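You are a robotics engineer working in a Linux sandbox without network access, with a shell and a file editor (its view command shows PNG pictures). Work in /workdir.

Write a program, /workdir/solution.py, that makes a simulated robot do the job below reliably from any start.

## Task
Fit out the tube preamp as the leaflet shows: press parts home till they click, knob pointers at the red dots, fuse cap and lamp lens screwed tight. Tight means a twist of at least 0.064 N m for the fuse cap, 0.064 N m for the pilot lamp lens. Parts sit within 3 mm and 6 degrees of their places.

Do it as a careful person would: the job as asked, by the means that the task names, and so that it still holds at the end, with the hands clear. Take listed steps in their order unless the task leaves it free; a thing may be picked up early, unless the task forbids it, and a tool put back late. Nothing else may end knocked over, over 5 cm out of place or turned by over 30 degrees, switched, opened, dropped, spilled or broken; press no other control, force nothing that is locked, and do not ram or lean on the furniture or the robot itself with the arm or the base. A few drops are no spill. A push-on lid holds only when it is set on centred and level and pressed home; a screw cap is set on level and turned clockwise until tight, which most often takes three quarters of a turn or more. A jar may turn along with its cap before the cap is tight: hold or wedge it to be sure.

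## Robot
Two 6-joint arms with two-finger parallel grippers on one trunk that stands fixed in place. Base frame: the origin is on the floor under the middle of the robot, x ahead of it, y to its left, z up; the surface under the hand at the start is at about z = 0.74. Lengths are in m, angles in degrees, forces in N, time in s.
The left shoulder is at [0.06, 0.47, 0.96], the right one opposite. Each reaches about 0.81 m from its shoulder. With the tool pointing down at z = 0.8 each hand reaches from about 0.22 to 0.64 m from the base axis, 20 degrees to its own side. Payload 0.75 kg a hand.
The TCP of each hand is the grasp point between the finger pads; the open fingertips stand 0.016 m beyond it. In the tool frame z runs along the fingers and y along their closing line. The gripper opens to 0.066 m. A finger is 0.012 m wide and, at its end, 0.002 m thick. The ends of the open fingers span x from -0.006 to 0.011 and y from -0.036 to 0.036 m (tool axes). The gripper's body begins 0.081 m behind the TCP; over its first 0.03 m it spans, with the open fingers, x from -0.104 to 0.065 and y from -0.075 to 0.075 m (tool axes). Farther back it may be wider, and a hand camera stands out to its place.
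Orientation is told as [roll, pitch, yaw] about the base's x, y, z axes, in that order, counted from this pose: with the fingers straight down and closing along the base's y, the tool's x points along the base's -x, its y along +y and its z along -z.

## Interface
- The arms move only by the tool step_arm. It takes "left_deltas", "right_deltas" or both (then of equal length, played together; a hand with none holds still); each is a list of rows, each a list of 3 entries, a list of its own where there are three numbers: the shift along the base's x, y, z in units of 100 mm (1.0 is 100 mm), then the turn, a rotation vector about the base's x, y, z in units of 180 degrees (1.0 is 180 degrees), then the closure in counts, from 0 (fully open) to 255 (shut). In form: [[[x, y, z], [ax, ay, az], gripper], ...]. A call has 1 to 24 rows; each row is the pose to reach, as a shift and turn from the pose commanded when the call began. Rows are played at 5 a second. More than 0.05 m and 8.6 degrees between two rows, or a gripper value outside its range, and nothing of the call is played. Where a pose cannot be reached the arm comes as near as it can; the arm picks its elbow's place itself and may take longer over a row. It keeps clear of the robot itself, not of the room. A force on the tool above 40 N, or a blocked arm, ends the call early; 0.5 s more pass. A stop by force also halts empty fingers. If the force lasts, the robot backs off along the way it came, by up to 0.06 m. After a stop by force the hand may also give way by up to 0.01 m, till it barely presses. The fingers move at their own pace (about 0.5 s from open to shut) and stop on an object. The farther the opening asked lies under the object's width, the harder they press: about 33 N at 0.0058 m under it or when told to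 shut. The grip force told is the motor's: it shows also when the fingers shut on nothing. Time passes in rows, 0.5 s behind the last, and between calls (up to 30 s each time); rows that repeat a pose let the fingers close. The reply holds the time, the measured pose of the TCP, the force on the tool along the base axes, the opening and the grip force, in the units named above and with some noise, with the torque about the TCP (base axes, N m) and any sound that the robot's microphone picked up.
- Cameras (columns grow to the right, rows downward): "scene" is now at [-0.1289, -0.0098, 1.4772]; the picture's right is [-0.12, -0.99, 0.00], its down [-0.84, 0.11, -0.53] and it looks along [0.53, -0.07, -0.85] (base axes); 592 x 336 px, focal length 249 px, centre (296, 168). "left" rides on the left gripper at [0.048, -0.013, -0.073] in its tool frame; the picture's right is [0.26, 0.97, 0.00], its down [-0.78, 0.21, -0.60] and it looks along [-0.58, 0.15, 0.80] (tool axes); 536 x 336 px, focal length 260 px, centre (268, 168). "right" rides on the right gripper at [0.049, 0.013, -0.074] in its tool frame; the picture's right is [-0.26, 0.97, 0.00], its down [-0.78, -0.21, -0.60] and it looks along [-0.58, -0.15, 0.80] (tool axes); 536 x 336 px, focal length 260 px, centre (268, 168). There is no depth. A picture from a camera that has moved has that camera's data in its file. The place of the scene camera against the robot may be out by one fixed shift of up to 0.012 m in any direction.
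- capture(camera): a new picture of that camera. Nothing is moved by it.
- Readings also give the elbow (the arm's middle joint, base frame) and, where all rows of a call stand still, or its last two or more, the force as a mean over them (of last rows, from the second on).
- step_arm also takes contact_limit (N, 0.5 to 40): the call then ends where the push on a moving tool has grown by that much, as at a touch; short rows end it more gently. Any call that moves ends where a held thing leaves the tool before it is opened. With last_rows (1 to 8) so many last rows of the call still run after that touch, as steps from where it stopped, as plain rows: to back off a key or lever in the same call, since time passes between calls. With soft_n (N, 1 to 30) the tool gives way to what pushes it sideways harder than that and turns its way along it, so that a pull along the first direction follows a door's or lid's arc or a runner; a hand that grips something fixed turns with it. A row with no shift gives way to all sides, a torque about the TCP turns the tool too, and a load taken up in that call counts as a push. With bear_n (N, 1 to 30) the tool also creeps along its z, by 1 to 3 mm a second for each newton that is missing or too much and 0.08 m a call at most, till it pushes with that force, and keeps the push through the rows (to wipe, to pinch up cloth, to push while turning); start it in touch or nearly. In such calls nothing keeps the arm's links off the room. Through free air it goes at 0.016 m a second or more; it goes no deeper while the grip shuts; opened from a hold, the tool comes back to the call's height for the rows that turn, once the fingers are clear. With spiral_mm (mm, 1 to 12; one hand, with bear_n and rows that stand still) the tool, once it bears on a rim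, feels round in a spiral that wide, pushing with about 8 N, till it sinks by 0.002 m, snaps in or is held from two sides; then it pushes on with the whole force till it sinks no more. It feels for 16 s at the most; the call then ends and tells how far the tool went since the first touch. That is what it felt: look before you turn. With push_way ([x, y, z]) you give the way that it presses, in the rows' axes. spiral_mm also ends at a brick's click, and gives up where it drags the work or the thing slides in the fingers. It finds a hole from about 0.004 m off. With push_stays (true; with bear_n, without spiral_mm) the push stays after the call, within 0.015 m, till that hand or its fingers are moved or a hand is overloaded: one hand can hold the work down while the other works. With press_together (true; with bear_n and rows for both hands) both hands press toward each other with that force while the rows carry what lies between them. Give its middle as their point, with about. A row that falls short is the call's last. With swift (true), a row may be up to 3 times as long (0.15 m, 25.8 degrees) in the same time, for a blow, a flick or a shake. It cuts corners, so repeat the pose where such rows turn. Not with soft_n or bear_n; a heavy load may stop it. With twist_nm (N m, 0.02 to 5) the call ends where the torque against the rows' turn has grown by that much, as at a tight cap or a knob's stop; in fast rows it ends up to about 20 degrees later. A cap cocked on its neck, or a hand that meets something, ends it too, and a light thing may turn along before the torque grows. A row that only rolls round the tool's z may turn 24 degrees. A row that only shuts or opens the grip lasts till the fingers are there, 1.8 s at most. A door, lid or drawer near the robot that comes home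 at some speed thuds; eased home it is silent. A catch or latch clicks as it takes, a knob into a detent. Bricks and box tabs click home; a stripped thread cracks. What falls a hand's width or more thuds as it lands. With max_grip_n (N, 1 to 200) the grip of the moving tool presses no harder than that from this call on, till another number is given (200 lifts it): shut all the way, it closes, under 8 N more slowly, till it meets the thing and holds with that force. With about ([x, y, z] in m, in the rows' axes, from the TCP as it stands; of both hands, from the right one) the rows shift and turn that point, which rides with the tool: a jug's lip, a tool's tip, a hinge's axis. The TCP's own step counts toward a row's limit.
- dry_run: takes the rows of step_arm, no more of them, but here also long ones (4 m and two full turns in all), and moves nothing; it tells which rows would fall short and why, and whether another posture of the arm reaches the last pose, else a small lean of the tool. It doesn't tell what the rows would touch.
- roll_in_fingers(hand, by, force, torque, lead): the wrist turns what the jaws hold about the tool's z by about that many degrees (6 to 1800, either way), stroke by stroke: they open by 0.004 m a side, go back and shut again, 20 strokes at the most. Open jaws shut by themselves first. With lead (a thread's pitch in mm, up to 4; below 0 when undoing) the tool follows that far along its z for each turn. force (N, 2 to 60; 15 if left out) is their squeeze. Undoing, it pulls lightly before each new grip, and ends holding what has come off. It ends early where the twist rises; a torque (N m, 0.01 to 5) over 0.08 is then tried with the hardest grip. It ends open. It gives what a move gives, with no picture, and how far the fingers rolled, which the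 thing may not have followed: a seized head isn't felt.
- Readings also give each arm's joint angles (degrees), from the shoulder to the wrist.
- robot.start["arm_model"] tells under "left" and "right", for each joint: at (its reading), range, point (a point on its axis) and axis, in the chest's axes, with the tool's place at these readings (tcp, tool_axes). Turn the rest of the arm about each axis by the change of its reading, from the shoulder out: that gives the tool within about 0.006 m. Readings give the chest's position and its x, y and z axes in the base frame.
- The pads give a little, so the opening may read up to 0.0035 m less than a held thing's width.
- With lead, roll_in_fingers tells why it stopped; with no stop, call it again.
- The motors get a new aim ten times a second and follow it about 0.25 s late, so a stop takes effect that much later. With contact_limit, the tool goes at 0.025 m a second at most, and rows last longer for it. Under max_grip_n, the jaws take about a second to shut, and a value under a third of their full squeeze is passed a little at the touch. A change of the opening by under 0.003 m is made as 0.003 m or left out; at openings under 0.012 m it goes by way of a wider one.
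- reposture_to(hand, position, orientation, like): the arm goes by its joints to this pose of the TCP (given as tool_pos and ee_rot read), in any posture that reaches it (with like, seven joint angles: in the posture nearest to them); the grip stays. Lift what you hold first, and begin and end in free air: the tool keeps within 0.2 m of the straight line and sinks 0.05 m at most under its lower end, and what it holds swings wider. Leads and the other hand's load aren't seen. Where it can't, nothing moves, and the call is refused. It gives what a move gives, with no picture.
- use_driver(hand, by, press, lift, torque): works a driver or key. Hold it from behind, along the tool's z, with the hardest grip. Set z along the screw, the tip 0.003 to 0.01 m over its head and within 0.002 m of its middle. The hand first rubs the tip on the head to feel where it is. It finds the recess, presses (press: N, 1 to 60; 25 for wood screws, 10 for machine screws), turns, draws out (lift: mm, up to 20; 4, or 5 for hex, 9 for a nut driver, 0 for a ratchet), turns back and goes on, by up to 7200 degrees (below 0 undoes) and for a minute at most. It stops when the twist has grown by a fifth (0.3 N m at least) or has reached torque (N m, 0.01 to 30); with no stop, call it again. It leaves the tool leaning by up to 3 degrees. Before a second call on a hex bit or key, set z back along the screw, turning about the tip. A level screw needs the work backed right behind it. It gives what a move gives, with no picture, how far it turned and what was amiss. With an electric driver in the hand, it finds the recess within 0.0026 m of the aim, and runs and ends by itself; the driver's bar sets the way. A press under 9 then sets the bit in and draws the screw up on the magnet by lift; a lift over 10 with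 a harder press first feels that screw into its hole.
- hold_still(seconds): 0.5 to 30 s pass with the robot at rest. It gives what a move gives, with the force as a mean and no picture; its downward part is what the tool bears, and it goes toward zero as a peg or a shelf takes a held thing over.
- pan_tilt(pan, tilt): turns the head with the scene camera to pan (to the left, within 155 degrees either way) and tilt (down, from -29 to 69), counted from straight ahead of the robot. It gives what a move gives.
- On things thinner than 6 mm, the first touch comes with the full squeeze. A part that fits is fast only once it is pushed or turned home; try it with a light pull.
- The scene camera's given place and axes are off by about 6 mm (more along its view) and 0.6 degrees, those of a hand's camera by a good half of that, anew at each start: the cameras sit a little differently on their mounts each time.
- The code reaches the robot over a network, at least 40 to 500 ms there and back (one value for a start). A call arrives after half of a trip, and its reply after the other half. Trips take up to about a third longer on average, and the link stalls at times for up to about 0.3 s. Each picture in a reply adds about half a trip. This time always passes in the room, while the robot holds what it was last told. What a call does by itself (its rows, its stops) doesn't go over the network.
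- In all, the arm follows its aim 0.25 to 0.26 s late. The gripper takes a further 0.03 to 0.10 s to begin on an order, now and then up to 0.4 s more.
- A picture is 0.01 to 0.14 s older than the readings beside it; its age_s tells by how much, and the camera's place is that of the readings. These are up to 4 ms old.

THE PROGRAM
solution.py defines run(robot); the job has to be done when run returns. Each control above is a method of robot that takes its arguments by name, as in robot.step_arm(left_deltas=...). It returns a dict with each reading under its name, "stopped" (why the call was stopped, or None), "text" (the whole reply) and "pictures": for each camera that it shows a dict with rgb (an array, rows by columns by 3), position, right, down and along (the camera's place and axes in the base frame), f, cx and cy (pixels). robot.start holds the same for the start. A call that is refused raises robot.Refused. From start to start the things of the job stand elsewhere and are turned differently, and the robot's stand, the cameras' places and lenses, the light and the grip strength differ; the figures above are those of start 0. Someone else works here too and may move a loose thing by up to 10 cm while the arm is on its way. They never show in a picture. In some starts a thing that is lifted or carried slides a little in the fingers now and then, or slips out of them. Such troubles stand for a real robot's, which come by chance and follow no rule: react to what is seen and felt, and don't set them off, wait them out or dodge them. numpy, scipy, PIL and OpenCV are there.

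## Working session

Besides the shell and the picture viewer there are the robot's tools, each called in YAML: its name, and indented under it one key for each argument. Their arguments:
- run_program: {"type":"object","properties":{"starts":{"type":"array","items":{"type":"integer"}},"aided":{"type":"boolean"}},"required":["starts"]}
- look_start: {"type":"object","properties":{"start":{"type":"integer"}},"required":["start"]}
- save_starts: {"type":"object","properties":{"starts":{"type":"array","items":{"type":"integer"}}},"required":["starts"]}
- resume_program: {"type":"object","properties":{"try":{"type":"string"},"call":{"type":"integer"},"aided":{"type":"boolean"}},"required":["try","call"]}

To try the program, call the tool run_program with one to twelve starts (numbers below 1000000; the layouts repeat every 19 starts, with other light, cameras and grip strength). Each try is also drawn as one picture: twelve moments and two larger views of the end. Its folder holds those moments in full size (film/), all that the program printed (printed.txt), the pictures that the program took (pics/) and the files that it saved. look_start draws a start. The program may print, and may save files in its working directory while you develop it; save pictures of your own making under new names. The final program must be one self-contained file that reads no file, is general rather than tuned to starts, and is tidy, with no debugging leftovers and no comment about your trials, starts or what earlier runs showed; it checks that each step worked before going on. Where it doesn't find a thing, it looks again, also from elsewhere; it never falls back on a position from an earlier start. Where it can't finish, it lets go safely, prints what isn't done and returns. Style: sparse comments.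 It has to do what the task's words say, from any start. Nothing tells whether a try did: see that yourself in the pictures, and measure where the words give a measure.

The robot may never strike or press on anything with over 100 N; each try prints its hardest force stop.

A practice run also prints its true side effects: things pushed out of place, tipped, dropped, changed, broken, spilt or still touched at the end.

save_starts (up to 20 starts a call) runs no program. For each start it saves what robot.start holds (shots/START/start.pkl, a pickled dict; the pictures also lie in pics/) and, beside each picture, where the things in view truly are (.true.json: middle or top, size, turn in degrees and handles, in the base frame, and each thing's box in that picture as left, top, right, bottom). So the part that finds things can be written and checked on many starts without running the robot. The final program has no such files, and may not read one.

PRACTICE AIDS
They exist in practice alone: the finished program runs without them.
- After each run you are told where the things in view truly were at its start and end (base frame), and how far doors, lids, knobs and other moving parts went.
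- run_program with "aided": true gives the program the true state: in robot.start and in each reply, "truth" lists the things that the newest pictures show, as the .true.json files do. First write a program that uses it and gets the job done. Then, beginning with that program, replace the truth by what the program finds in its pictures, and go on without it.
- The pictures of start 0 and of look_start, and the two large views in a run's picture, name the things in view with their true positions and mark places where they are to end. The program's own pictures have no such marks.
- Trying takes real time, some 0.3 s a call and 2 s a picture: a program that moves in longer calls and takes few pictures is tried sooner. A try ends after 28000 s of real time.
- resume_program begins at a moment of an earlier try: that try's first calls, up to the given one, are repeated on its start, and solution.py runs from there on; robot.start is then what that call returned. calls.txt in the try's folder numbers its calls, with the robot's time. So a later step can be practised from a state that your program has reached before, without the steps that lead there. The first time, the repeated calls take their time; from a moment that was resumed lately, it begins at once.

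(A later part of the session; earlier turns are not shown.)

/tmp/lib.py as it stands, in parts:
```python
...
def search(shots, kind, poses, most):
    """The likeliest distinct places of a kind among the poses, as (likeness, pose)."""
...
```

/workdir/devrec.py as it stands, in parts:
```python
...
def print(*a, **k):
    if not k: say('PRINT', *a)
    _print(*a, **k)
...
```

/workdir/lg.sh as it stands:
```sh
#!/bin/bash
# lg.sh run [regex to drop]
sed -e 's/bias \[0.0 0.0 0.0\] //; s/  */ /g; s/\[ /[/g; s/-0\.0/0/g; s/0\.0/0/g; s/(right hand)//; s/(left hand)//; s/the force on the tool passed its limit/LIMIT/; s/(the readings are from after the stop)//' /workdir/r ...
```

run_program:
  starts: [12,1,3,5,7,9]
  aided: true

```text
start 12: the program ran to its end; ended at 869 s after 428 calls; force stops 3, the hardest at 40 N; side effects: none; picture: runs/033_start12/film.png
truly, at the start (base frame, m): preamp chassis middle [0.529, 0.06, 0.808], turned -92.0 degrees; small vacuum tube middle [0.5, 0.361, 0.788], turned -92.0 degrees; tube shield middle [0.671, -0.161, 0.783], turned -92.0 degrees; small vacuum tube middle [0.497, 0.296, 0.788], turned -92.0 degrees; tube shield middle [0.669, -0.22, 0.783], turned -92.0 degrees; small vacuum tube middle [0.56, 0.359, 0.788], turned -92.0 degrees; tube shield middle [0.609, -0.158, 0.783], turned -92.0 degrees; small vacuum tube middle [0.557, 0.294, 0.788], turned -92.0 degrees; tube shield middle [0.607, -0.218, 0.783], turned -92.0 degrees; input transformer middle [0.63, 0.361, 0.788], turned -92.0 degrees; input transformer middle [0.627, 0.286, 0.788], turned -92.0 degrees; large rectifier tube middle [0.692, 0.322, 0.8], turned -92.0 degrees; gain knob middle [0.536, -0.156, 0.761], turned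 -92.0 degrees; level knob middle [0.534, -0.216, 0.761], turned -92.0 degrees; gain knob middle [0.471, -0.153, 0.761], turned -92.0 degrees; level knob middle [0.469, -0.213, 0.761], turned -92.0 degrees
truly, at the end (base frame, m): preamp chassis middle [0.529, 0.06, 0.808], turned -92.0 degrees; ceramic fuse middle [0.467, -0.273, 0.768], turned -92.0 degrees; tube shield middle [0.536, 0.188, 0.834], turned -91.0 degrees; tube shield middle [0.534, 0.138, 0.834], turned -93.0 degrees; small vacuum tube middle [0.534, 0.138, 0.832], turned -92.0 degrees; tube shield middle [0.532, 0.088, 0.834], turned -84.0 degrees; small vacuum tube middle [0.536, 0.188, 0.832], turned -99.0 degrees; tube shield middle [0.53, 0.038, 0.834], turned -101.0 degrees; input transformer middle [0.593, 0.108, 0.833], turned -92.0 degrees; input transformer middle [0.595, 0.173, 0.833], turned -92.0 degrees; large rectifier tube middle [0.59, 0.036, 0.844], turned -91.0 degrees; gain knob middle [0.536, -0.156, 0.761], turned -92.0 degrees; level knob middle [0.534, -0.216, 0.761], turned -92.0 degrees; gain knob middle [0.471, -0.153, 0.761], turned -92.0 degrees; level knob middle [0.469, -0.213, 0.761], turned -92.0 degrees; fuse cap middle [0.532, -0.276, 0.764], turned -92.0 degrees
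V1: the tube shield does not go home
end at 868 s

start 1: the program ran to its end; ended at 826 s after 437 calls; force stops 2, the hardest at 41 N; side effects: none; picture: runs/033_start1/film.png
truly, at the start (base frame, m): preamp chassis middle [0.525, 0.053, 0.808], turned -90.0 degrees; small vacuum tube middle [0.487, 0.354, 0.788], turned -90.0 degrees; tube shield middle [0.674, -0.162, 0.783], turned -90.0 degrees; small vacuum tube middle [0.486, 0.289, 0.788], turned -90.0 degrees; tube shield middle [0.674, -0.222, 0.783], turned -90.0 degrees; small vacuum tube middle [0.547, 0.353, 0.788], turned -90.0 degrees; tube shield middle [0.612, -0.162, 0.783], turned -90.0 degrees; small vacuum tube middle [0.546, 0.288, 0.788], turned -90.0 degrees; tube shield middle [0.612, -0.222, 0.783], turned -90.0 degrees; input transformer middle [0.617, 0.358, 0.788], turned -90.0 degrees; input transformer middle [0.616, 0.283, 0.788], turned -90.0 degrees; large rectifier tube middle [0.679, 0.321, 0.8], turned -90.0 degrees; gain knob middle [0.539, -0.162, 0.761], turned -90.0 degrees; level knob middle [0.539, -0.222, 0.761], turned -90.0 degrees; gain knob middle [0.474, -0.161, 0.761], turned -90.0 degrees; level knob middle [0.474, -0.221, 0.761], turned -90.0 degrees
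truly, at the end (base frame, m): preamp chassis middle [0.525, 0.053, 0.808], turned -90.0 degrees; ceramic fuse middle [0.473, -0.281, 0.768], turned -90.0 degrees; tube shield middle [0.528, 0.181, 0.834], turned -86.0 degrees; tube shield middle [0.527, 0.131, 0.834], turned -85.0 degrees; tube shield middle [0.527, 0.081, 0.834], turned -90.0 degrees; small vacuum tube middle [0.528, 0.181, 0.832], turned -91.0 degrees; tube shield middle [0.527, 0.031, 0.834], turned -93.0 degrees; input transformer middle [0.587, 0.103, 0.833], turned -90.0 degrees; input transformer middle [0.588, 0.168, 0.833], turned -91.0 degrees; large rectifier tube middle [0.587, 0.031, 0.844], turned -90.0 degrees; gain knob middle [0.539, -0.162, 0.761], turned -90.0 degrees; level knob middle [0.539, -0.222, 0.761], turned -90.0 degrees; gain knob middle [0.474, -0.161, 0.761], turned -90.0 degrees; level knob middle [0.474, -0.221, 0.761], turned -90.0 degrees; fuse cap middle [0.538, -0.282, 0.764], turned -90.0 degrees; pilot lamp lens middle [0.611, -0.282, 0.762], turned -90.0 degrees
V3: the tube shield does not go home
end at 826 s

start 3: the program ran to its end; ended at 852 s after 425 calls; force stops 3, the hardest at 40 N; side effects: none; picture: runs/033_start3/film.png
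truly, at the start (base frame, m): preamp chassis middle [0.539, 0.056, 0.808], turned -88.0 degrees; small vacuum tube middle [0.489, 0.354, 0.788], turned -88.0 degrees; tube shield middle [0.697, -0.154, 0.783], turned -88.0 degrees; small vacuum tube middle [0.491, 0.289, 0.788], turned -88.0 degrees; tube shield middle [0.699, -0.214, 0.783], turned -88.0 degrees; small vacuum tube middle [0.549, 0.356, 0.788], turned -88.0 degrees; tube shield middle [0.635, -0.156, 0.783], turned -88.0 degrees; small vacuum tube middle [0.551, 0.291, 0.788], turned -88.0 degrees; tube shield middle [0.637, -0.216, 0.783], turned -88.0 degrees; input transformer middle [0.618, 0.364, 0.788], turned -88.0 degrees; input transformer middle [0.621, 0.289, 0.788], turned -88.0 degrees; large rectifier tube middle [0.683, 0.329, 0.8], turned -88.0 degrees; gain knob middle [0.562, -0.158, 0.761], turned -88.0 degrees; level knob middle [0.564, -0.218, 0.761], turned -88.0 degrees; gain knob middle [0.497, -0.161, 0.761], turned -88.0 degrees; level knob middle [0.499, -0.221, 0.761], turned -88.0 degrees
truly, at the end (base frame, m): preamp chassis middle [0.539, 0.056, 0.808], turned -88.0 degrees; ceramic fuse middle [0.501, -0.281, 0.768], turned -88.0 degrees; tube shield middle [0.536, 0.184, 0.834], turned -87.0 degrees; tube shield middle [0.538, 0.134, 0.834], turned -85.0 degrees; tube shield middle [0.54, 0.084, 0.834], turned -86.0 degrees; small vacuum tube middle [0.536, 0.184, 0.832], turned -88.0 degrees; tube shield middle [0.542, 0.034, 0.834], turned -90.0 degrees; input transformer middle [0.599, 0.108, 0.833], turned -89.0 degrees; input transformer middle [0.597, 0.173, 0.833], turned -88.0 degrees; large rectifier tube middle [0.602, 0.036, 0.844], turned -89.0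 degrees; gain knob middle [0.562, -0.158, 0.761], turned -88.0 degrees; level knob middle [0.564, -0.218, 0.761], turned -88.0 degrees; gain knob middle [0.497, -0.161, 0.761], turned -88.0 degrees; level knob middle [0.499, -0.221, 0.761], turned -88.0 degrees; fuse cap middle [0.566, -0.278, 0.764], turned -88.0 degrees; tube preamp work board middle [0.584, 0.058, 0.753], turned -88.0 degrees
V2: the tube shield does not go home
end at 852 s

start 5: the program ran to its end; ended at 8931 s after 4021 calls; force stops 4, the hardest at 40 N; side effects: none; picture: runs/033_start5/film.png
truly, at the start (base frame, m): preamp chassis middle [0.529, 0.05, 0.808], turned -90.0 degrees; small vacuum tube middle [0.489, 0.35, 0.788], turned -90.0 degrees; tube shield middle [0.679, -0.165, 0.783], turned -90.0 degrees; small vacuum tube middle [0.489, 0.285, 0.788], turned -90.0 degrees; tube shield middle [0.679, -0.225, 0.783], turned -90.0 degrees; small vacuum tube middle [0.549, 0.35, 0.788], turned -90.0 degrees; tube shield middle [0.617, -0.165, 0.783], turned -90.0 degrees; small vacuum tube middle [0.549, 0.285, 0.788], turned -90.0 degrees; tube shield middle [0.617, -0.225, 0.783], turned -90.0 degrees; input transformer middle [0.619, 0.355, 0.788], turned -90.0 degrees; input transformer middle [0.619, 0.28, 0.788], turned -90.0 degrees; large rectifier tube middle [0.682, 0.318, 0.8], turned -90.0 degrees; gain knob middle [0.544, -0.165, 0.761], turned -90.0 degrees; level knob middle [0.544, -0.225, 0.761], turned -90.0 degrees; gain knob middle [0.479, -0.165, 0.761], turned -90.0 degrees; level knob middle [0.479, -0.225, 0.761], turned -90.0 degrees
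truly, at the end (base frame, m): preamp chassis middle [0.529, 0.05, 0.808], turned -90.0 degrees; ceramic fuse middle [0.479, -0.285, 0.768], turned -90.0 degrees; small vacuum tube middle [0.531, 0.028, 0.832], turned -86.0 degrees; tube shield middle [0.256, 0.29, 0.753], turned 0.0 degrees; tube shield middle [0.557, 0.156, 0.827], turned -119.0 degrees; small vacuum tube middle [0.567, 0.132, 0.812], turned 65.0 degrees; tube shield middle [0.531, 0.128, 0.834], turned -88.0 degrees; tube shield middle [0.531, 0.078, 0.834], turned -90.0 degrees; input transformer middle [0.591, 0.1, 0.833], turned -90.0 degrees; input transformer middle [0.591, 0.165, 0.833], turned -91.0 degrees; large rectifier tube middle [0.591, 0.028, 0.844], turned -90.0 degrees; gain knob middle [0.544, -0.165, 0.761], turned -90.0 degrees; level knob middle [0.544, -0.225, 0.761], turned -90.0 degrees; gain knob middle [0.479, -0.165, 0.761], turned -90.0 degrees; level knob middle [0.479, -0.225, 0.761], turned -90.0 degrees; fuse cap middle [0.544, -0.285, 0.764], turned -90.0 degrees
V2: the small tube does not go in
V1: the small tube has not stayed in its seat
V1: the small tube is no longer where it was
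V1: the small tube is no longer where it was
V1: the small tube lies where no hand can take it
V1: the small tube lies where no hand can take it
V1: the small tube is no longer where it was
V1: the small tube stands where no hand can take it
V1: the small tube stands where no hand can take it
V1: the small tube stands where no hand can take it
V1: the arm met something on its way
V1: the arm met something on its way
GAVE UP dev: too many stock takings
V4: the tube shield does not go home
V4: the arm met something on its way
V4: the arm met something on its way
V4: the arm met something on its way
V4: the arm met something on its way
V4: the small tube is no longer where it was
V4: the small tube stands where no hand can take it
V4: the arm met something on its way
V4: the small tube is no longer where it was
V4: the small tube is no longer where it was
V4: the small tube stands where no hand can take it
V4: the arm met something on its way
V4: the arm met something on its way
V4: the small tube is no longer where it was
V4: the small tube is no longer where it was
GAVE UP dev: too many stock takings
V1: the tube shield has not stayed in its seat
V1: the tube shield is no longer where it was
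V1: the tube shield lies where no hand can take it
V1: the tube shield has not stayed in its seat
V1: the tube shield is no longer where it was
V1: the tube shield is no longer where it was
V1: the tube shield is no longer where it was
V1: the tube shield is no longer where it was
V1: the tube shield is no longer where it was
V1: the tube shield is no longer where it was
V1: the tube shield stands where no hand can take it
GAVE UP dev: too many stock takings
end at 8931 s

start 7: the program ran to its end; ended at 717 s after 395 calls; force stops 3, the hardest at 42 N; side effects: none; picture: runs/033_start7/film.png
truly, at the start (base frame, m): preamp chassis middle [0.529, 0.05, 0.808], turned -90.0 degrees; small vacuum tube middle [0.489, 0.35, 0.788], turned -90.0 degrees; tube shield middle [0.679, -0.165, 0.783], turned -90.0 degrees; small vacuum tube middle [0.489, 0.285, 0.788], turned -90.0 degrees; tube shield middle [0.679, -0.225, 0.783], turned -90.0 degrees; small vacuum tube middle [0.549, 0.35, 0.788], turned -90.0 degrees; tube shield middle [0.617, -0.165, 0.783], turned -90.0 degrees; small vacuum tube middle [0.549, 0.285, 0.788], turned -90.0 degrees; tube shield middle [0.617, -0.225, 0.783], turned -90.0 degrees; input transformer middle [0.619, 0.355, 0.788], turned -90.0 degrees; input transformer middle [0.619, 0.28, 0.788], turned -90.0 degrees; large rectifier tube middle [0.682, 0.318, 0.8], turned -90.0 degrees; gain knob middle [0.544, -0.165, 0.761], turned -90.0 degrees; level knob middle [0.544, -0.225, 0.761], turned -90.0 degrees; gain knob middle [0.479, -0.165, 0.761], turned -90.0 degrees; level knob middle [0.479, -0.225, 0.761], turned -90.0 degrees
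truly, at the end (base frame, m): preamp chassis middle [0.529, 0.05, 0.808], turned -90.0 degrees; ceramic fuse middle [0.479, -0.285, 0.768], turned -90.0 degrees; tube shield middle [0.531, 0.178, 0.834], turned -88.0 degrees; tube shield middle [0.531, 0.128, 0.834], turned -87.0 degrees; tube shield middle [0.531, 0.078, 0.834], turned -90.0 degrees; small vacuum tube middle [0.531, 0.178, 0.832], turned -97.0 degrees; tube shield middle [0.531, 0.028, 0.834], turned -90.0 degrees; input transformer middle [0.591, 0.1, 0.833], turned -90.0 degrees; input transformer middle [0.591, 0.165, 0.833], turned -90.0 degrees; large rectifier tube middle [0.591, 0.028, 0.844], turned -90.0 degrees; gain knob middle [0.544, -0.165, 0.761], turned -90.0 degrees; level knob middle [0.544, -0.225, 0.761], turned -90.0 degrees; gain knob middle [0.479, -0.165, 0.761], turned -90.0 degrees; level knob middle [0.479, -0.225, 0.761], turned -90.0 degrees; fuse cap middle [0.544, -0.285, 0.764], turned -90.0 degrees; tube preamp work board middle [0.574, 0.05, 0.753], turned -90.0 degrees
V1: the tube shield does not go home
end at 716 s

start 9: the program ran to its end; ended at 600 s after 319 calls; force stops 0; side effects: none; picture: runs/033_start9/film.png
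truly, at the start (base frame, m): preamp chassis middle [0.528, 0.061, 0.808], turned -92.0 degrees; small vacuum tube middle [0.499, 0.363, 0.788], turned -92.0 degrees; tube shield middle [0.67, -0.159, 0.783], turned -92.0 degrees; small vacuum tube middle [0.497, 0.298, 0.788], turned -92.0 degrees; tube shield middle [0.667, -0.219, 0.783], turned -92.0 degrees; small vacuum tube middle [0.559, 0.36, 0.788], turned -92.0 degrees; tube shield middle [0.608, -0.157, 0.783], turned -92.0 degrees; small vacuum tube middle [0.556, 0.295, 0.788], turned -92.0 degrees; tube shield middle [0.605, -0.217, 0.783], turned -92.0 degrees; input transformer middle [0.629, 0.363, 0.788], turned -92.0 degrees; input transformer middle [0.626, 0.288, 0.788], turned -92.0 degrees; large rectifier tube middle [0.691, 0.323, 0.8], turned -92.0 degrees; gain knob middle [0.535, -0.154, 0.761], turned -92.0 degrees; level knob middle [0.532, -0.214, 0.761], turned -92.0 degrees; gain knob middle [0.47, -0.152, 0.761], turned -92.0 degrees; level knob middle [0.467, -0.212, 0.761], turned -92.0 degrees
truly, at the end (base frame, m): preamp chassis middle [0.528, 0.061, 0.808], turned -92.0 degrees; ceramic fuse middle [0.465, -0.272, 0.768], turned -92.0 degrees; tube shield middle [0.534, 0.189, 0.834], turned -88.0 degrees; tube shield middle [0.532, 0.139, 0.834], turned -89.0 degrees; small vacuum tube middle [0.533, 0.139, 0.832], turned -91.0 degrees; tube shield middle [0.531, 0.089, 0.834], turned -89.0 degrees; small vacuum tube middle [0.535, 0.189, 0.832], turned -97.0 degrees; tube shield middle [0.529, 0.039, 0.834], turned -95.0 degrees; input transformer middle [0.591, 0.109, 0.833], turned -93.0 degrees; input transformer middle [0.594, 0.174, 0.833], turned -93.0 degrees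; large rectifier tube middle [0.589, 0.037, 0.844], turned -92.0 degrees; gain knob middle [0.535, -0.154, 0.761], turned -92.0 degrees; level knob middle [0.532, -0.214, 0.761], turned -92.0 degrees; gain knob middle [0.47, -0.152, 0.761], turned -92.0 degrees; level knob middle [0.467, -0.212, 0.761], turned -92.0 degrees; fuse cap middle [0.53, -0.274, 0.764], turned -92.0 degrees
end at 599 s
```

```bash
cd /workdir && cp src_031/final.txt solution.py; ./lg.sh 033_start5 "width|grasp error" 190 | grep -E "tube V[21]:" | head -120
```

```text
 270 tube V2: wall 490
 270 tube V2: move left [18 301 -8] h-40 t8 [1 79 35] h-40 t8
 275 tube V2:pre locate 1.14 [0.1 0.1 0.2] yaw 0 | err [-0.9 0.1 0.2] yaw 0 tilt 0
 278 tube V2:at locate 1.28 [0.2 0.1 -0.5] yaw 0 | err [-0.8 0.1 -0.2] yaw 0 tilt 0
 280 tube V2:shut load 1.25 1.19 moved [0 0 0] tilt 0 yaw 0 | err [-1.2 -0.2 0.1] yaw 0 tilt 0
 287 tube V2:high load 0.77 0.68 moved [-2.9 -0.6 -6.9] tilt 7 yaw 0 bias [0.9 0.1 0.2] | err [2.2 -1.9 1.2] yaw 0 tilt 0
 291 tube V2:down lowered [1.8 -0.7 0.9] tilt 0.8 F [-13.3 9.7 7.3]
 292 tube V2:down nudged [1.8 -0.7 7.5] F [13.5 -10.4 11.0]
 294 tube V2:high load 1.13 1.08 moved [0 0.3 0.7] tilt 0 yaw -0 bias [0.4 0.1 -0.3] | err [2.4 -1.6 0.9] yaw 0 tilt 6
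 296 tube V2:down lowered [0.1 -1.1 0.2] tilt 0.7 F [-13.2 11.6 6.9]
 298 tube V2:down nudged [-0.7 -0.4 6.8] F [12.0 -9.0 11.1]
 299 tube V2:high load 1.21 1.19 moved [0 0 0] tilt 1 yaw 0 bias [0.7 0.2 -0.3] | err [2.4 -1.6 0.2] yaw 0 tilt 7
 302 tube V2:down lowered [1.4 -1.5 -0.2] tilt 0.3 F [10.6 -8.7 11.4]
 304 tube V2:down nudged [1.9 -1.8 6.5] F [1.4 -0.7 7.4]
 305 tube V2:high load 1.17 1.15 moved [0 0 0] tilt 1 yaw -0 bias [0.5 0.1 -0.3] | err [2.3 -1.8 0.3] yaw 0 tilt 7
 308 tube V2:down lowered [0.8 -0.2 0.2] tilt 2.0 F [-14.7 10.6 6.0]
 309 tube V2:down nudged [0.4 0 6.8] F [-2.4 2.1 5.7]
 327 tube V2:down >> the left tool went since the first touch: [0051, 0034, 002]
 327 tube V2:down load 0.92 0.63 moved [-0.5 -2.3 -4.8] tilt 3 yaw 1 bias [0.5 0.4 -0.1] | err [2.2 -2.0 0.8] yaw 5 tilt 3
 327 tube V2:down entered [-2.4 1.9 7.8] F [-7.9 6.3 6.9]
 330 tube V2:high load 1.15 1.12 moved [-0.1 -0.1 -0.4] tilt 4 yaw 1 bias [0.7 0 -0.1] | err [2.9 -2.3 1.0] yaw 5 tilt 3
 334 tube V2:down lowered [0.7 -1.5 0.9] tilt 0.1 F [4.9 -3.3 13.5]
 336 tube V2:down nudged [-1.4 0 7.6] F [-15.8 11.1 5.4]
 337 tube V2:high load 1.27 1.27 moved [0 0 0] tilt 0 yaw -0 bias [-0.1 0.6 -0.3] | err [2.3 -1.7 0.3] yaw 5 tilt 7
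 340 tube V2:down lowered [1.1 -0.7 0.4] tilt 0.6 F [-13.5 9.9 5.0]
 342 tube V2:down nudged [2.4 -1.7 7.0] F [-16.1 12.3 4.9]
 343 tube V2:high load 1.29 1.29 moved [0 0 0] tilt 1 yaw 0 bias [-0.4 0.8 -0.5] | err [2.5 -2.3 0.7] yaw 5 tilt 6
 346 tube V2:down lowered [0.9 -0.2 0.5] tilt 1.0 F [-16.4 12.0 7.5]
 348 tube V2:down nudged [0 0.6 7.1] F [-4.5 3.8 8.8]
 349 tube V2:high load 1.32 1.30 moved [0 0 0] tilt 1 yaw 0 bias [-0.5 0.7 -0.3] | err [2.5 -1.5 0.7] yaw 5 tilt 8
 352 tube V2:down lowered [1.1 -1.0 0.4] tilt 0.4 F [-15.3 11.7 6.2]
 354 tube V2:down nudged [1.1 -1.0 7.0] F [-15.6 13.5 6.5]
 362 tube V2:down >> the left tool went since the first touch: [0073, 001, 0294] / stopped in row 2 : LIMIT at 40 N ;=
 362 tube V2:down load 1.09 0.76 moved [0 0 1.8] tilt 1 yaw 0 bias [-0.5 0.7 -0.3] | err [6.9 -5.4 1.1] yaw 6 tilt 5
 362 tube V2:down entered [14.1 -4.7 37.1] F [-9.1 8.0 4.0]
 365 tube V2:high load 1.18 1.14 moved [-0.2 -0.3 -0.7] tilt 2 yaw 0 bias [-0.1 0.9 -0.5] | err [3.2 -1.9 -0.4] yaw 6 tilt 5
 365 tube V2:high PRINT V2: the small tube does not go in
 372 tube V2:high load 1.16 1.16 moved [0 0 0] tilt 0 yaw -19 | err [0.7 -2.9 0.9] yaw -14 tilt 6
 375 tube V2:down lowered [1.0 -0.8 0.7] tilt 0.5 F [-9.1 14.4 7.6]
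 380 tube V2: wall 755
 380 tube V2: move left [18 236 -8] h-40 t8 [1 79 35] h-40 t8
 383 tube V2:pre locate 1.24 [0.9 0.1 0.4] yaw 0 | err [-0.1 0.1 0.4] yaw 0 tilt 0
 386 tube V2:at locate 1.27 [0.2 -0.2 -1.1] yaw 0 | err [0.1 0 -0.7] yaw 0 tilt 0
 388 tube V2:shut load 1.23 1.08 moved [-0.1 -0.3 0] tilt 1 yaw 0 bias [0.6 0.1 0.1] | err [-0.3 0.1 -0.2] yaw 0 tilt 2
 394 tube V2:high load 0.79 0.85 moved [0 0 0] tilt 1 yaw -0 bias [0.8 0.1 0] | err [0.7 -0.2 0.1] yaw 0 tilt 1
 398 tube V2:down lowered [-0.4 -0.4 -5.7] tilt 0.4 F [-7.9 5.9 3.5]
 398 tube V2:down load 1.17 1.12 moved [0 0.1 0] tilt 0 yaw -0 bias [1.0 -0.1 0.1] | err [0.9 -0.3 -0.2] yaw 1 tilt 1
 398 tube V2:down entered [-0.2 -0.2 0.8] F [-7.9 5.9 3.5]
 400 tube V2:down push 8 [0.8 78.4 38.2] [0.4 0 12.4]
 401 tube V2:down >> heard: snap
 401 tube V2:down push 14 [1.7 78.6 36.9] [3.9 -4.2 17.1]
 404 tube V2:after inspect 0.47 [0 0.2 0.8] yaw 0 | err [0 0.2 0.8] yaw 1 tilt 0
 406 tube V2:after DONE
 406 tube V1: wall 806
 406 tube V1: move left [-184 -51 -27] h-70 t0 [2 128 35] h-51 t0
 411 tube V1:pre locate 0.72 [-6.0 7.6 -3.0] yaw -19 | err [-4.0 2.7 -3.0] yaw -14 tilt 0
 411 tube V1: wall 812
 411 tube V1: move left [-190 -43 -30] h-70 t0 [2 128 35] h-51 t0
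 413 tube V1:pre locate 0.81 [0.9 0.4 -1.7] yaw -19 | err [-3.1 3.2 -4.7] yaw -14 tilt 0
 416 tube V1:at locate 1.05 [1.9 -2.2 -1.0] yaw -19 | err [-1.2 0.9 -5.7] yaw -14 tilt 0
 419 tube V1:at locate 0.98 [0.2 -0.4 -0.9] yaw -19 | err [-1.0 0.6 -6.7] yaw -14 tilt 0
 421 tube V1:shut load 0.98 0.92 moved [0 0 0] tilt 0 yaw -19 bias [0.2 -0.2 0.2] | err [-0.8 -0.2 -6.6] yaw -13 tilt 0
 430 tube V1:high load 0.64 0.62 moved [0 0 0] tilt 1 yaw 0 bias [0.9 -0.1 -0.2] | err [0.4 0.1 -7.5] yaw 6 tilt 1
 433 tube V1:down lowered [-2.2 1.7 -7.4] tilt 1.1 F [-14.8 8.7 1.2]
 433 tube V1:down load 0.88 0.83 moved [-0.2 -0.3 -0.4] tilt 1 yaw 0 bias [0.7 0.1 0.2] | err [-0.1 -0.4 -6.8] yaw 6 tilt 1
 433 tube V1:down entered [-2.4 1.8 0.2] F [-14.8 8.7 1.2]
 435 tube V1:down push 8 [0.8 129.0 37.0] [-6.8 3.3 12.1]
 437 tube V1:down push 14 [1.3 128.4 36.1] [-1.2 0.7 18.0]
 438 tube V1:down push 19 [2.3 127.4 34.8] [4.8 -4.3 25.6]
 440 tube V1:after inspect 0.22 [-1.4 0.4 1.0] yaw 0 
 443 tube V1:after inspect 0.17 [-0.6 -0.1 5.5] yaw 0 
 446 tube V1:after inspect 0.21 [-2.1 0.4 1.7] yaw 0 
 446 tube V1:after PRINT V1: the small tube has not stayed in its seat
 448 tube V1: wall 874
 602 tube V1:stock found 0.27 small tube [-107.0 148.0 -43.0]
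 602 tube V1:stock move left [-109 148 -8] h-10 t12 [0 128 35] h-10 t12
 607 tube V1:pre locate 0.38 [12.9 1.3 0.4] yaw 0 
 607 tube V1:pre PRINT V1: the small tube is no longer where it was
 610 tube V1: wall 1067
 798 tube V1:stock found 0.27 small tube [-108.0 -33.0 -62.0]
 798 tube V1:stock move left [-110 -33 -27] h0 t16 [0 128 35] h0 t16
 804 tube V1:pre locate 0.38 [22.6 -19.1 -0.1] yaw 0 
 804 tube V1:pre PRINT V1: the small tube is no longer where it was
 807 tube V1: wall 1315
1069 tube V1:stock TRUE small vacuum tube [24.0 99.0 12.0] tilt 95
1069 tube V1:stock places [9 111 16] [72 -27 44] [16 112 9] [-1 4 13] [11 53 -1] [19 -14 13] [43.0 41.0 39.0 32.0 31.0 31.0]
1099 tube V1:examine examined 0.31 [20.4 114.0 -1.9] h20 l92 | err [-3.6 15.0 -13.9] yaw -72 tilt 95
1099 tube V1:examine examined 0.29 [17.4 101.7 30.2] h27 l10 | err [-6.6 2.7 18.2] yaw -72 tilt 95
1115 tube V1:examine examined 0.37 [72.9 -31.2 38.5] h-5 l176 | err [10.9 -9.2 -3.5] yaw 0 tilt 0
1115 tube V1:examine examined 0.33 [48.2 -43.9 2.7] h-44 l89 
1115 tube V1:examine examined 0.28 [79.6 -44.3 29.0] h0 l0 
1131 tube V1:examine examined 0.30 [-20.2 0.1 0.8] h91 l90 
1131 tube V1:examine examined 0.30 [-20.4 -0.4 0.6] h91 l91 
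1148 tube V1:examine examined 0.31 [21.3 80.3 27.1] h-104 l91 | err [-2.7 -18.7 15.1] yaw -72 tilt 95 | err [19.3 2.3 -2.9] yaw 1 tilt 0
1148 tube V1:examine examined 0.30 [1.9 53.5 17.2] h-49 l94 
1165 tube V1:examine examined 0.30 [-1.9 7.1 21.1] h-48 l90 | err [-3.9 -20.9 -8.9] yaw 1 tilt 0
1165 tube V1:examine examined 0.29 [46.3 -35.8 10.3] h-45 l90 
1185 tube V1:stock TRUE small vacuum tube [24.0 99.0 12.0] tilt 95
1185 tube V1:stock places [34 97 4]* [27 79 11] [93 304 -42] [92 229 -41] [-16 97 8] [45.0 40 38.0 34.0 32.0 31.0]
1216 tube V1:examine examined 0.32 [17.6 71.5 32.9] h92 l93 | err [15.6 -6.5 2.9] yaw 1 tilt 0
1216 tube V1:examine examined 0.31 [28.2 99.8 17.9] h-41 l108 | err [4.2 0.8 5.9] yaw -72 tilt 95
1235 tube V1:examine examined 0.31 [91.0 303.4 -39.4] h-61 l147 
1235 tube V1:examine examined 0.31 [90.7 304.0 -38.0] h-60 l147 
1251 tube V1:examine examined 0.28 [89.1 227.9 -33.2] h32 l147 
1251 tube V1:examine examined 0.18 [103.0 203.6 -41.9] h177 l83 
1268 tube V1:examine examined 0.35 [13.8 111.5 11.6] h20 l125 | err [-10.2 12.5 -0.4] yaw -72 tilt 95
1268 tube V1:examine PRINT V1: the small tube lies where no hand can take it
1278 tube V1: wall 1867
1537 tube V1:stock TRUE small vacuum tube [24.0 99.0 12.0] tilt 95
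1537 tube V1:stock places [10 -9 3] [76 -38 38] [22 -39 12] [73 -77 11] [-22 144 11] [37.0 37.0 36.0 35.0 31.0 29.0]
1569 tube V1:examine examined 0.29 [-4.4 6.4 19.1] h-46 l90 
1569 tube V1:examine examined 0.26 [23.2 -1.4 12.6] h84 l121 
1586 tube V1:examine examined 0.35 [74.2 -32.1 36.4] h-8 l177 | err [12.2 -10.1 -5.6] yaw 0 tilt 0
1586 tube V1:examine examined 0.32 [68.0 -60.9 9.4] h126 l90 
1586 tube V1:examine examined 0.26 [66.1 -55.3 29.0] h0 l0 
1602 tube V1:examine examined 0.29 [41.0 -62.8 35.8] h-70 l158 
1602 tube V1:examine examined 0.29 [37.6 -49.5 9.8] h7 l94 
1624 tube V1:examine examined 0.35 [67.8 -62.4 5.4] h-91 l87 
1624 tube V1:examine PRINT V1: the small tube lies where no hand can take it
1632 tube V1: wall 2284
```

```bash
cd /workdir && python3 spin.py 033 2>&1 | tail -26; ./lg.sh 033_start12 "width|grasp error|locate" 170 | grep -E "V1:" | tail -62
```

```text
033_start1 V4 believed   -0 held   -3 (err  -3) tilt 0 foot [0.1 1.  1. ] | drop  +0 press  +0
033_start1 V3 believed    0 held    0 (err   0) tilt 3 foot [ 1.1 -0.5  8. ] | drop  +0 press  +0
033_start1 V2 believed    0 held    4 (err   4) tilt 0 foot [ 0.9 -0.9  5. ] | drop  +1 press  +0
033_start1 V1 believed   -0 held    2 (err   2) tilt 1 foot [0.5 1.4 2. ] | drop  +2 press  +0
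033_start12 V4 believed   -0 held   -8 (err  -8) tilt 2 foot [0.3 0.1 5.1] | drop  -1 press  +0
033_start12 V3 believed    0 held    8 (err   8) tilt 0 foot [ 0.1 -0.9  4. ] | drop  +0 press  +0
033_start12 V2 believed    0 held    1 (err   1) tilt 0 foot [ 1.3 -0.5  8. ] | drop  -2 press  +0
033_start12 V1 believed   -0 held    2 (err   2) tilt 0 foot [0.5 1.2 4. ] | drop  -1 press  +0
033_start3 V4 believed    0 held   -1 (err  -1) tilt 0 foot [-0.8  0.   2. ] | drop  -1 press  +0
033_start3 V3 believed    0 held    2 (err   2) tilt 0 foot [-0.1  1.3  2. ] | drop  +0 press  +0
033_start3 V2 believed   -0 held    3 (err   3) tilt 1 foot [0.2 0.4 3. ] | drop  +0 press  +0
033_start3 V1 believed   -0 held    1 (err   1) tilt 0 foot [-0.6 -0.3  3. ] | drop  +0 press  +0
033_start5 V4 believed   -0 held   -2 (err  -2) tilt 1 foot [0.  0.3 2. ] | drop  +0 press  +0
033_start5 V3 believed   -0 held    0 (err   0) tilt 0 foot [-0.2 -0.6  1. ] | drop  +0 press  +0
033_start5 V2 believed   -0 held    2 (err   2) tilt 0 foot [-0.4 -1.   3. ] | drop  +0 press  +0
033_start7 V4 believed    0 held    0 (err   0) tilt 1 foot [0.1 1.1 4. ] | drop  +0 press  +0
033_start7 V3 believed    0 held   -2 (err  -2) tilt 2 foot [0.8 0.3 8. ] | drop  +2 press  +0
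033_start7 V2 believed   -0 held    2 (err   2) tilt 2 foot [-0.1  0.8  2. ] | drop  +1 press  +0
033_start7 V1 believed   -0 held    2 (err   2) tilt 1 foot [0.1 0.1 3. ] | drop  +0 press  +0
033_start9 V4 believed    0 held   -3 (err  -3) tilt 0 foot [0.8 0.3 3. ] | drop  +0 press  +0
033_start9 V3 believed   -0 held    3 (err   3) tilt 0 foot [1. 0. 3.] | drop  +0 press  +0
033_start9 V2 believed   -0 held    4 (err   4) tilt 4 foot [-1.5  2.3  8.1] | drop  -1 press  +0
033_start9 V1 believed   -0 held    4 (err   4) tilt 4 foot [0.6 0.3 2. ] | drop  +0 press  +0
23 rms [3.3 0.9 0.  1.1] max [8.         2.         0.         2.74590604]
 713 shiel V1:press goal left [2 128 80] h-28 t0
 719 shiel V1:press touch [0.1 -0.7 1.4] [-1.1 1.1 4.2]
 720 shiel V1:press push 8 [2.3 127.4 80.9] [8.8 -5.2 15.5]
 722 shiel V1:press >> heard: snap
 722 shiel V1:press push 14 [1.7 128.0 80] [-12.5 7.1 17.5]
 723 shiel V1:press push 20 [1.9 128.0 79.8] [13.9 -7.2 33.1]
 725 shiel V1:press >> stopped in row 4 : LIMIT at 40 N ;=
 725 shiel V1:press pressed [-0.1 -0.2 0.1] [-1.6 1.0 1.3]
 730 shiel V1:after inspect 0.51 [-0.4 -0.1 0.4] yaw 0 | err [0.1 -0.2 0.4] yaw 0 tilt 0
 730 shiel V1:press goal left [2 128 80] h-28 t0
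 736 shiel V1:press touch [-0.2 0.7 0.2] [-10.3 5.4 1.3]
 737 shiel V1:press push 8 [2.0 128.6 80] [11.1 -6.0 17.0]
 739 shiel V1:press push 14 [2.0 128.6 79.9] [-3.6 2.0 21.0]
 740 shiel V1:press push 20 [2.1 128.7 79.8] [14.0 -7.3 32.6]
 742 shiel V1:press >> stopped in row 4 : LIMIT at 40 N ;=
 742 shiel V1:press pressed [0 0.6 0.1] [-2.2 1.5 1.3]
 747 shiel V1:after inspect 0.52 [-0.3 0 0.3] yaw 0 | err [-0.9 -0.2 0.3] yaw 0 tilt 0
 747 shiel V1:press goal left [2 128 80] h-28 t0
 752 shiel V1:press touch [0 -0.3 0.1] [-16.2 8.5 -0.5]
 754 shiel V1:press push 8 [2.3 127.7 79.9] [0.1 -0.1 14.2]
 756 shiel V1:press push 14 [2.3 127.8 79.8] [-2.1 1.0 21.2]
 757 shiel V1:press push 20 [2.2 127.8 79.7] [3.6 -1.9 28.9]
 759 shiel V1:press >> stopped in row 4 : LIMIT at 40 N ;=
 759 shiel V1:press pressed [0.3 -0.3 0] [-5.2 3.4 0.4]
 764 shiel V1:after inspect 0.51 [-0.3 -0.1 0.2] yaw 0 | err [-0.8 -0.3 0.2] yaw 0 tilt 0
 764 shiel V1:after PRINT V1: the tube shield does not go home
 766 shiel V1: wall 1300
 766 shiel V1: relay left [2 128 45] h-50 t0 [-185 -50 -18] h-50 t0
 775 shiel V1:shut >> heard: pop
 775 shiel V1:shut load 1.21 1.17 moved [0 0 0] tilt 0 yaw -0 bias [0.8 -0.6 0.6] | err [-0.2 0.7 1.0] yaw 1 tilt 0
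 785 shiel V1:high load 0.99 0.88 moved [0.2 0.4 -0.2] tilt 1 yaw -0 bias [-0.2 0 -0.1] | err [-2.2 0.9 1.3] yaw 1 tilt 1
 788 shiel V1:down lowered [-0.3 -0.8 1.3] tilt 0.5 F [-2.7 4.7 8.3]
 793 shiel V1: wall 1344
 793 tube V1: wall 1344
 793 tube V1: move left [2 128 36] h-50 t4 [2 128 35] h-50 t4
 803 tube V1:shut load 1.24 1.17 moved [0 0 0] tilt 0 yaw -0 bias [0.6 -0.8 0.7] | err [-0.3 -0.3 0.6] yaw -8 tilt 1
 808 tube V1:high load 1.03 1.00 moved [0 0 0] tilt 0 yaw -0 bias [0.6 -0.7 0.8] | err [-0.1 -0.5 0.3] yaw -8 tilt 1
 811 tube V1:down lowered [-0.4 0.1 -4.1] tilt 0.3 F [-1.1 -0.8 3.6]
 811 tube V1:down load 1.15 1.13 moved [0 0 0] tilt 0 yaw 0 bias [0.9 -0.6 0.7] | err [-0.8 0.2 0.5] yaw -7 tilt 1
 811 tube V1:down entered [-0.4 0.3 2.5] F [-1.1 -0.8 3.6]
 814 tube V1:down push 8 [1.2 128.7 36.9] [-1.8 1.4 11.7]
 815 tube V1:down >> heard: snap
 815 tube V1:down push 14 [1.7 128.4 35.9] [-3.1 1.5 17.8]
 817 tube V1:after inspect 0.44 [0 0 0.4] yaw 0 | err [-0.5 -0.1 0.4] yaw -7 tilt 0
 820 tube V1:after DONE
 820 shiel V1: wall 1389
 820 shiel V1: move left [-185 -51 -18] h-50 t0 [2 128 49] h-50 t0
 830 shiel V1:shut load 1.42 1.09 moved [0.5 0.5 0.2] tilt 0 yaw -0 bias [0.7 0.2 -0.7] | err [-0.8 0.4 -0.3] yaw 1 tilt 0
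 839 shiel V1:high load 0.72 0.70 moved [0 0 0] tilt 3 yaw -0 bias [0.3 -0.9 0.8] | err [-0.7 0.2 0] yaw 2 tilt 4
 846 shiel V1:down lowered [-0.5 1.0 -0.3] tilt 0.3 F [-11.6 7.0 0.8]
 846 shiel V1:down load 0.91 0.85 moved [0.2 -0.1 -0.2] tilt 0 yaw -0 bias [0.7 -0.7 0.6] | err [-0.6 0.5 0.5] yaw 2 tilt 0
 846 shiel V1:down entered [-0.1 1.7 4.5] F [-11.6 7.0 0.8]
 849 shiel V1:after inspect 0.40 [-0.2 0 1.9] yaw 0 | err [-0.8 0.8 0.9] yaw 1 tilt 0
 852 shiel V1:press goal left [2 128 80] h-28 t0
 857 shiel V1:press touch [0.7 0.2 1.1] [-16.7 9.9 -1.1]
 859 shiel V1:press push 8 [3.0 128.1 80.7] [-6.5 4.0 12.3]
 860 shiel V1:press >> heard: snap
 860 shiel V1:press push 14 [2.8 128.2 80] [-4.3 2.9 20.3]
 860 shiel V1:press pressed [0.7 0.3 0] [-4.3 2.9 20.3]
 864 shiel V1:after inspect 0.49 [-0.2 -0.1 0.3] yaw 0 | err [-0.8 -0.3 0.3] yaw 1 tilt 0
 864 shiel V1:after DONE
 868 shiel V1:after wall 1453
```

```bash
cd /workdir && grep -H "pop" runs/033_*/log.txt | sed 's/runs.//; s/.log.txt//' | cut -c1-90; ./lg.sh 033_start12 "width|grasp error|locate" 170 | grep -E "shiel V1:" | head -16 | tail -10; grep -h "wall" runs/033_start5/log.txt | tail -1; echo; ./lg.sh 033_start5 "width|grasp error|locate" 150 | grep -E "V4:" | grep -v "stock\|examine" | sed -n '22,75p'
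```

```text
033_start1:   0 :            start 1 [('loose', 'V3'), ('pop', 'V3'), ('off', 'V1'), 0, 1,
033_start1: 496 shiel V3:down INJECT pop
033_start1: 565 shiel V3:lift    >> heard: pop
033_start12: 710 shiel V1:down    >> heard: pop
033_start12: 775 shiel V1:shut    >> heard: pop
033_start3:   0 :            start 3 [('pop', 'V2'), ('off', 'V4'), ('off', 'V3'), 0, 1, 2
033_start3: 596 shiel V2:down INJECT pop
033_start3: 669 shiel V2:lift    >> heard: pop
033_start3: 696 tube V2:lift    >> heard: pop
033_start5:   0 :            start 5 [('loose', 'V4'), ('pop', 'V4'), ('off', 'V2'), ('off
033_start5:2806 shiel V4:down INJECT pop
033_start5:2874 shiel V4:lift    >> heard: pop
033_start7:   0 :            start 7 [('loose', 'V1'), ('pop', 'V1'), ('off', 'V2'), ('off
033_start7: 571 shiel V1:down INJECT pop
033_start7: 634 shiel V1:lift    >> heard: pop
033_start9: 501 shiel V2:down    >> heard: pop
033_start9: 579 shiel V1:down    >> heard: pop
 683 shiel V1: move left [-184 -50 -18] h-50 t0 [2 128 49] h-50 t0
 692 shiel V1:shut load 1.40 1.06 moved [-0.2 -0.4 0.2] tilt 1 yaw -0 bias [0.7 0.1 -0.5] | err [-1.8 0.4 0.5] yaw 1 tilt 0
 700 shiel V1:high load 0.78 0.74 moved [0 0 0] tilt 4 yaw 0 bias [0.4 -1.0 0.8] | err [-0.6 0.7 0.5] yaw 1 tilt 4
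 707 shiel V1:down lowered [0.4 -0.5 3.6] tilt 0.1 F [-17.6 10.6 4.6]
 707 shiel V1:down load 0.95 0.81 moved [-0.7 0.7 1.1] tilt 1 yaw -0 bias [0.6 -0.7 0.8] | err [-0.9 0.3 0.7] yaw 2 tilt 1
 707 shiel V1:down entered [0.4 -0.1 7.7] F [-17.6 10.6 4.6]
 710 shiel V1:down >> heard: pop
 710 shiel V1:after inspect 0.40 [-0.3 -0.1 0.9] yaw 0 | err [0.1 0.8 -0.1] yaw 0 tilt 0
 713 shiel V1:press goal left [2 128 80] h-28 t0
 719 shiel V1:press touch [0.1 -0.7 1.4] [-1.1 1.1 4.2]
8931 shiel V1:stock wall 13043

2806 shiel V4:down entered [-0.6 -0.5 1.0] F [-10.3 9.4 0.5]
2806 shiel V4:down INJECT pop
2809 shiel V4:after inspect 0.60 [-0.6 -0.3 0.8] yaw 0 | err [-0.6 -0.3 -0.2] yaw -2 tilt 0
2812 shiel V4:press goal left [1 -21 81] h-44 t20
2817 shiel V4:press touch [0.3 -0.9 0.7] [-10.7 10.7 1.4]
2819 shiel V4:press push 8 [0.6 -21.6 80.7] [-9.1 8.9 12.4]
2820 shiel V4:press >> heard: snap
2820 shiel V4:press push 14 [1.3 -21.6 79.7] [12.7 -11.1 21.1]
2822 shiel V4:press push 20 [1.4 -21.6 79.4] [9.5 -8.3 28.0]
2823 shiel V4:press >> stopped in row 4 : LIMIT at 40 N ;=
2823 shiel V4:press pressed [-0.4 0 1.1] [-13.6 12.5 -1.4]
2828 shiel V4:after inspect 0.61 [-0.3 -0.5 0.4] yaw 0 | err [-0.3 -0.5 0.4] yaw -2 tilt 0
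2828 shiel V4:press goal left [1 -21 81] h-44 t20
2833 shiel V4:press touch [-0.8 0 0] [-15.2 15.1 -1.1]
2835 shiel V4:press push 8 [0.7 -21.5 79.7] [11.4 -10.9 16.3]
2836 shiel V4:press push 14 [0.6 -21.5 79.5] [-8.7 8.5 17.9]
2838 shiel V4:press push 20 [0.7 -21.7 79.2] [16.1 -14.2 31.7]
2839 shiel V4:press >> stopped in row 3 : LIMIT at 40 N ;=
2839 shiel V4:press pressed [-0.6 0 0.2] [-13.9 13.3 -2.0]
2843 shiel V4:after inspect 0.59 [0 -0.2 -0.4] yaw 0 | err [0 -0.2 -0.4] yaw -2 tilt 0
2843 shiel V4:press goal left [1 -21 81] h-44 t20
2849 shiel V4:press touch [-0.4 -0.1 1.5] [-4.4 3.8 2.7]
2850 shiel V4:press push 8 [1.0 -21.3 80] [1.8 -2.7 12.6]
2852 shiel V4:press push 14 [0.8 -21.2 79.8] [-9.7 8.2 15.9]
2853 shiel V4:press push 20 [0.8 -21.2 79.6] [3.5 -3.3 24.8]
2855 shiel V4:press >> stopped in row 4 : LIMIT at 40 N ;=
2855 shiel V4:press pressed [-0.6 0 1.3] [-14.7 13.9 -1.8]
2859 shiel V4:after inspect 0.60 [0.1 -0.4 -0.3] yaw 0 | err [0.1 -0.4 -0.3] yaw -2 tilt 0
2859 shiel V4:after PRINT V4: the tube shield does not go home
2862 shiel V4: wall 4662
2862 shiel V4: relay left [1 -20 44] h-60 t20 [-186 -48 -18] h-60 t20
2871 shiel V4:shut load 1.54 1.50 moved [0 0 0] tilt 1 yaw -0 bias [0.6 -0.9 -0.4] | err [-0.3 -0.4 -0.4] yaw -2 tilt 0
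2874 shiel V4:lift >> heard: pop
2879 shiel V4:high load 1.43 1.39 moved [0 0 0] tilt 0 yaw -0 | err [-0.9 0.3 0.5] yaw -3 tilt 1
2883 shiel V4:down lowered [1.7 -0.6 0.9] tilt 0.4 F [-1.5 4.4 5.9]
2887 shiel V4: wall 4710
2887 tube V4: wall 4710
3236 tube V4: wall 5182
3509 tube V4: wall 5520
3864 tube V4: wall 5909
4212 tube V4: wall 6311
4348 tube V4:shut load 1.34 0.99 moved [0.7 -0.6 -0.4] tilt 1 yaw -0 bias [0.3 1.2 -0.2] | err [-0.3 -0.1 0.3] yaw 4 tilt 0
4353 tube V4:high load 1.24 1.23 moved [0 0 0] tilt 0 yaw -0 bias [0.1 0.7 0.2] | err [0.5 0.1 -0.2] yaw 4 tilt 1
4356 tube V4:down lowered [-0.6 0 -5.4] tilt 0.2 F [-13.6 17.2 3.5]
4356 tube V4:down load 1.40 1.39 moved [0 0 0] tilt 0 yaw -0 bias [0.2 1.0 -0.1] | err [0 0.4 0.2] yaw 4 tilt 1
4356 tube V4:down entered [0.1 0.6 1.2] F [-13.6 17.2 3.5]
4358 tube V4:down push 8 [-1.2 -22.6 33.7] [-3.6 3.8 13.4]
4359 tube V4:down >> heard: snap
4359 tube V4:down push 14 [-1.0 -22.9 32.6] [9.2 -11.7 21.5]
4362 tube V4:after inspect 0.51 [0.4 0 -0.1] yaw 0 | err [0.4 0 -0.1] yaw 4 tilt 0
4364 tube V4:after DONE
4364 shiel V4: wall 6511
4364 tube V4: wall 6511
4364 tube V4: move left [-110 152 -8] h-10 t20 [-1 -22 35] h-10 t20
```

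```bash
cd /workdir && cat > t71.py <<'EOF'
import glob,re,numpy as np,collections
n=collections.Counter()
for f in sorted(glob.glob('runs/0[23]*_start*/log.txt')):
    if f[5:8] in ('024','025','026','027','028'): continue
    prev=None; touched=False
    for l in open(f):
        m=re.search(r'^\s*\d+ (\w+) (\S+):(\w*)\s+load ([\d.-]+) ([\d.-]+) moved \[(.*?)\].*\| err \[(.*?)\] yaw \S+ tilt (\d+)',l)
        if 'lowered' in l: touched=True
        if not m: continue
        kind,tag=m[1],m[3]; mv=np.array(m[6].split(),float); err=np.array(m[7].split(),float)
        if tag=='shut': touched=False
        if tag=='high' and not touched:
            n[kind]+=1
            if abs(mv[0])>1 or abs(mv[1])>1.5 or abs(mv[2])>2.5:
                print(f[5:16],kind,m[2],m[4],m[5],'moved',mv,'err before',prev,'after',err)
        prev=err
print(n)
EOF
python3 t71.py; echo; grep -hE "locate.*err" runs/0[23]*/log.txt | python3 -c "
import sys,re
for l in sys.stdin:
    e=re.search(r'err \[(.*?)\] yaw \S+ tilt (\d+)',l)
    if e and int(e[2])<5 and abs(float(e[1].split()[2]))>3.2: print(' '.join(l.split())[:130])" | head -30
```

```text
021_start22 shiel V1 1.15 1.05 moved [-2.1 -1.2 -1.1] err before [-1.5 -1.1 -0.4] after [-2.8  0.7  1.1]
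021_start32 trans INPUT2 1.26 0.87 moved [-0.1  0.4 -3.2] err before [-0.6  0.1 -0.4] after [-0.   0.2  0. ]
021_start36 shiel V1 1.12 1.02 moved [-0.9  2.7  5.6] err before [0.3 0.8 2. ] after [ 1.6 -0.1 -1.7]
021_start37 recti RECTIF 0.92 0.43 moved [ 5.1  7.  -0. ] err before [-4.1  2.3 -0.9] after [-0.2  0.5  1.7]
021_start37 shiel V3 1.38 0.44 moved [2.1 3.6 0.4] err before [ 1.5  2.5 -0.5] after [-0.2 -1.3  0.4]
021_start37 shiel V2 1.38 0.70 moved [1.6 3.  2. ] err before [ 2.8  3.1 -0.6] after [ 0.  -0.5 -0.1]
021_start42 recti RECTIF 0.99 0.55 moved [ 1.   2.3 -0.1] err before [-1.7  2.   0.8] after [1.1 1.4 1.1]
029_start17 tube V2 0.34 -0.07 moved [ 2.  20.8  4.8] err before [-1.8  0.4 -0.2] after [-1.3 -2.   2.7]
030_start16 trans INPUT1 0.70 0.28 moved [ 4.2 -4.2  6. ] err before [ 0.  -1.3  1.3] after [-2.5  4.2  6.4]
032_start2/ tube V1 0.89 0.52 moved [-0.1  2.3  0.9] err before [-0.1 -0.1  1. ] after [ 0.1 -0.4 -2.6]
032_start6/ tube V4 0.76 0.37 moved [-0.3  2.8 -3. ] err before [ 0.  -0.2  1.8] after [ 1.3 -0.4  0.5]
032_start6/ shiel V2 0.75 0.49 moved [ 0.2 -1.2 -3. ] err before [-1.2  0.7  0.5] after [-0.8  1.   2.1]
033_start1/ shiel V2 0.87 0.49 moved [-0.4  2.2 -0. ] err before [-1.1 -0.3  0.9] after [-0.8 -0.4  0.3]
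033_start3/ trans INPUT2 1.24 0.85 moved [-0.3  0.3 -4.6] err before [-0.6  0.8  1.2] after [0.4 0.9 0.1]
033_start5/ tube V2 0.77 0.68 moved [-2.9 -0.6 -6.9] err before [-1.2 -0.2  0.1] after [ 2.2 -1.9  1.2]
033_start7/ tube V1 0.96 0.88 moved [-0.3  1.6  1.3] err before [ 1.5  0.1 -0.4] after [ 0.3 -0.4 -1.8]
033_start9/ trans INPUT1 1.33 1.01 moved [-0.3  0.1 -3.2] err before [-0.2  0.1  0.2] after [ 1.3 -0.1  0.4]
Counter({'shiel': 211, 'tube': 110, 'trans': 88, 'knob': 77, 'recti': 21, 'fuse': 14, 'cap': 1})

803 shiel V1:pre locate 1.03 [0.2 0.2 0.4] yaw 16 | err [-0.5 1.1 3.4] yaw 15 tilt 0
808 shiel V1:at locate 0.96 [-0.1 -0.0 -0.1] yaw 16 | err [-0.6 1.1 3.3] yaw 15 tilt 0
876 shiel V1:pre locate 0.99 [0.0 0.2 1.0] yaw 16 | err [-0.6 1.2 3.6] yaw 15 tilt 0
723 shiel V4:pre locate 0.44 [ 0.4 -1.1 -0.4] yaw -145 | err [17.9 6.0 4.2] yaw -1 tilt 0
291 recti RECTIF:pre locate 1.29 [1.4 1.1 4.1] yaw 0 | err [0.4 1.1 4.1] yaw 0 tilt 0
296 recti RECTIF:at locate 1.27 [0.0 0.3 0.1] yaw 0 | err [0.4 1.4 4.1] yaw 0 tilt 0
413 tube V1:pre locate 0.81 [ 0.9 0.4 -1.7] yaw -19 | err [-3.1 3.2 -4.7] yaw -14 tilt 0
416 tube V1:at locate 1.05 [ 1.9 -2.2 -1.0] yaw -19 | err [-1.2 0.9 -5.7] yaw -14 tilt 0
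419 tube V1:at locate 0.98 [ 0.2 -0.4 -0.9] yaw -19 | err [-1.0 0.6 -6.7] yaw -14 tilt 0
```

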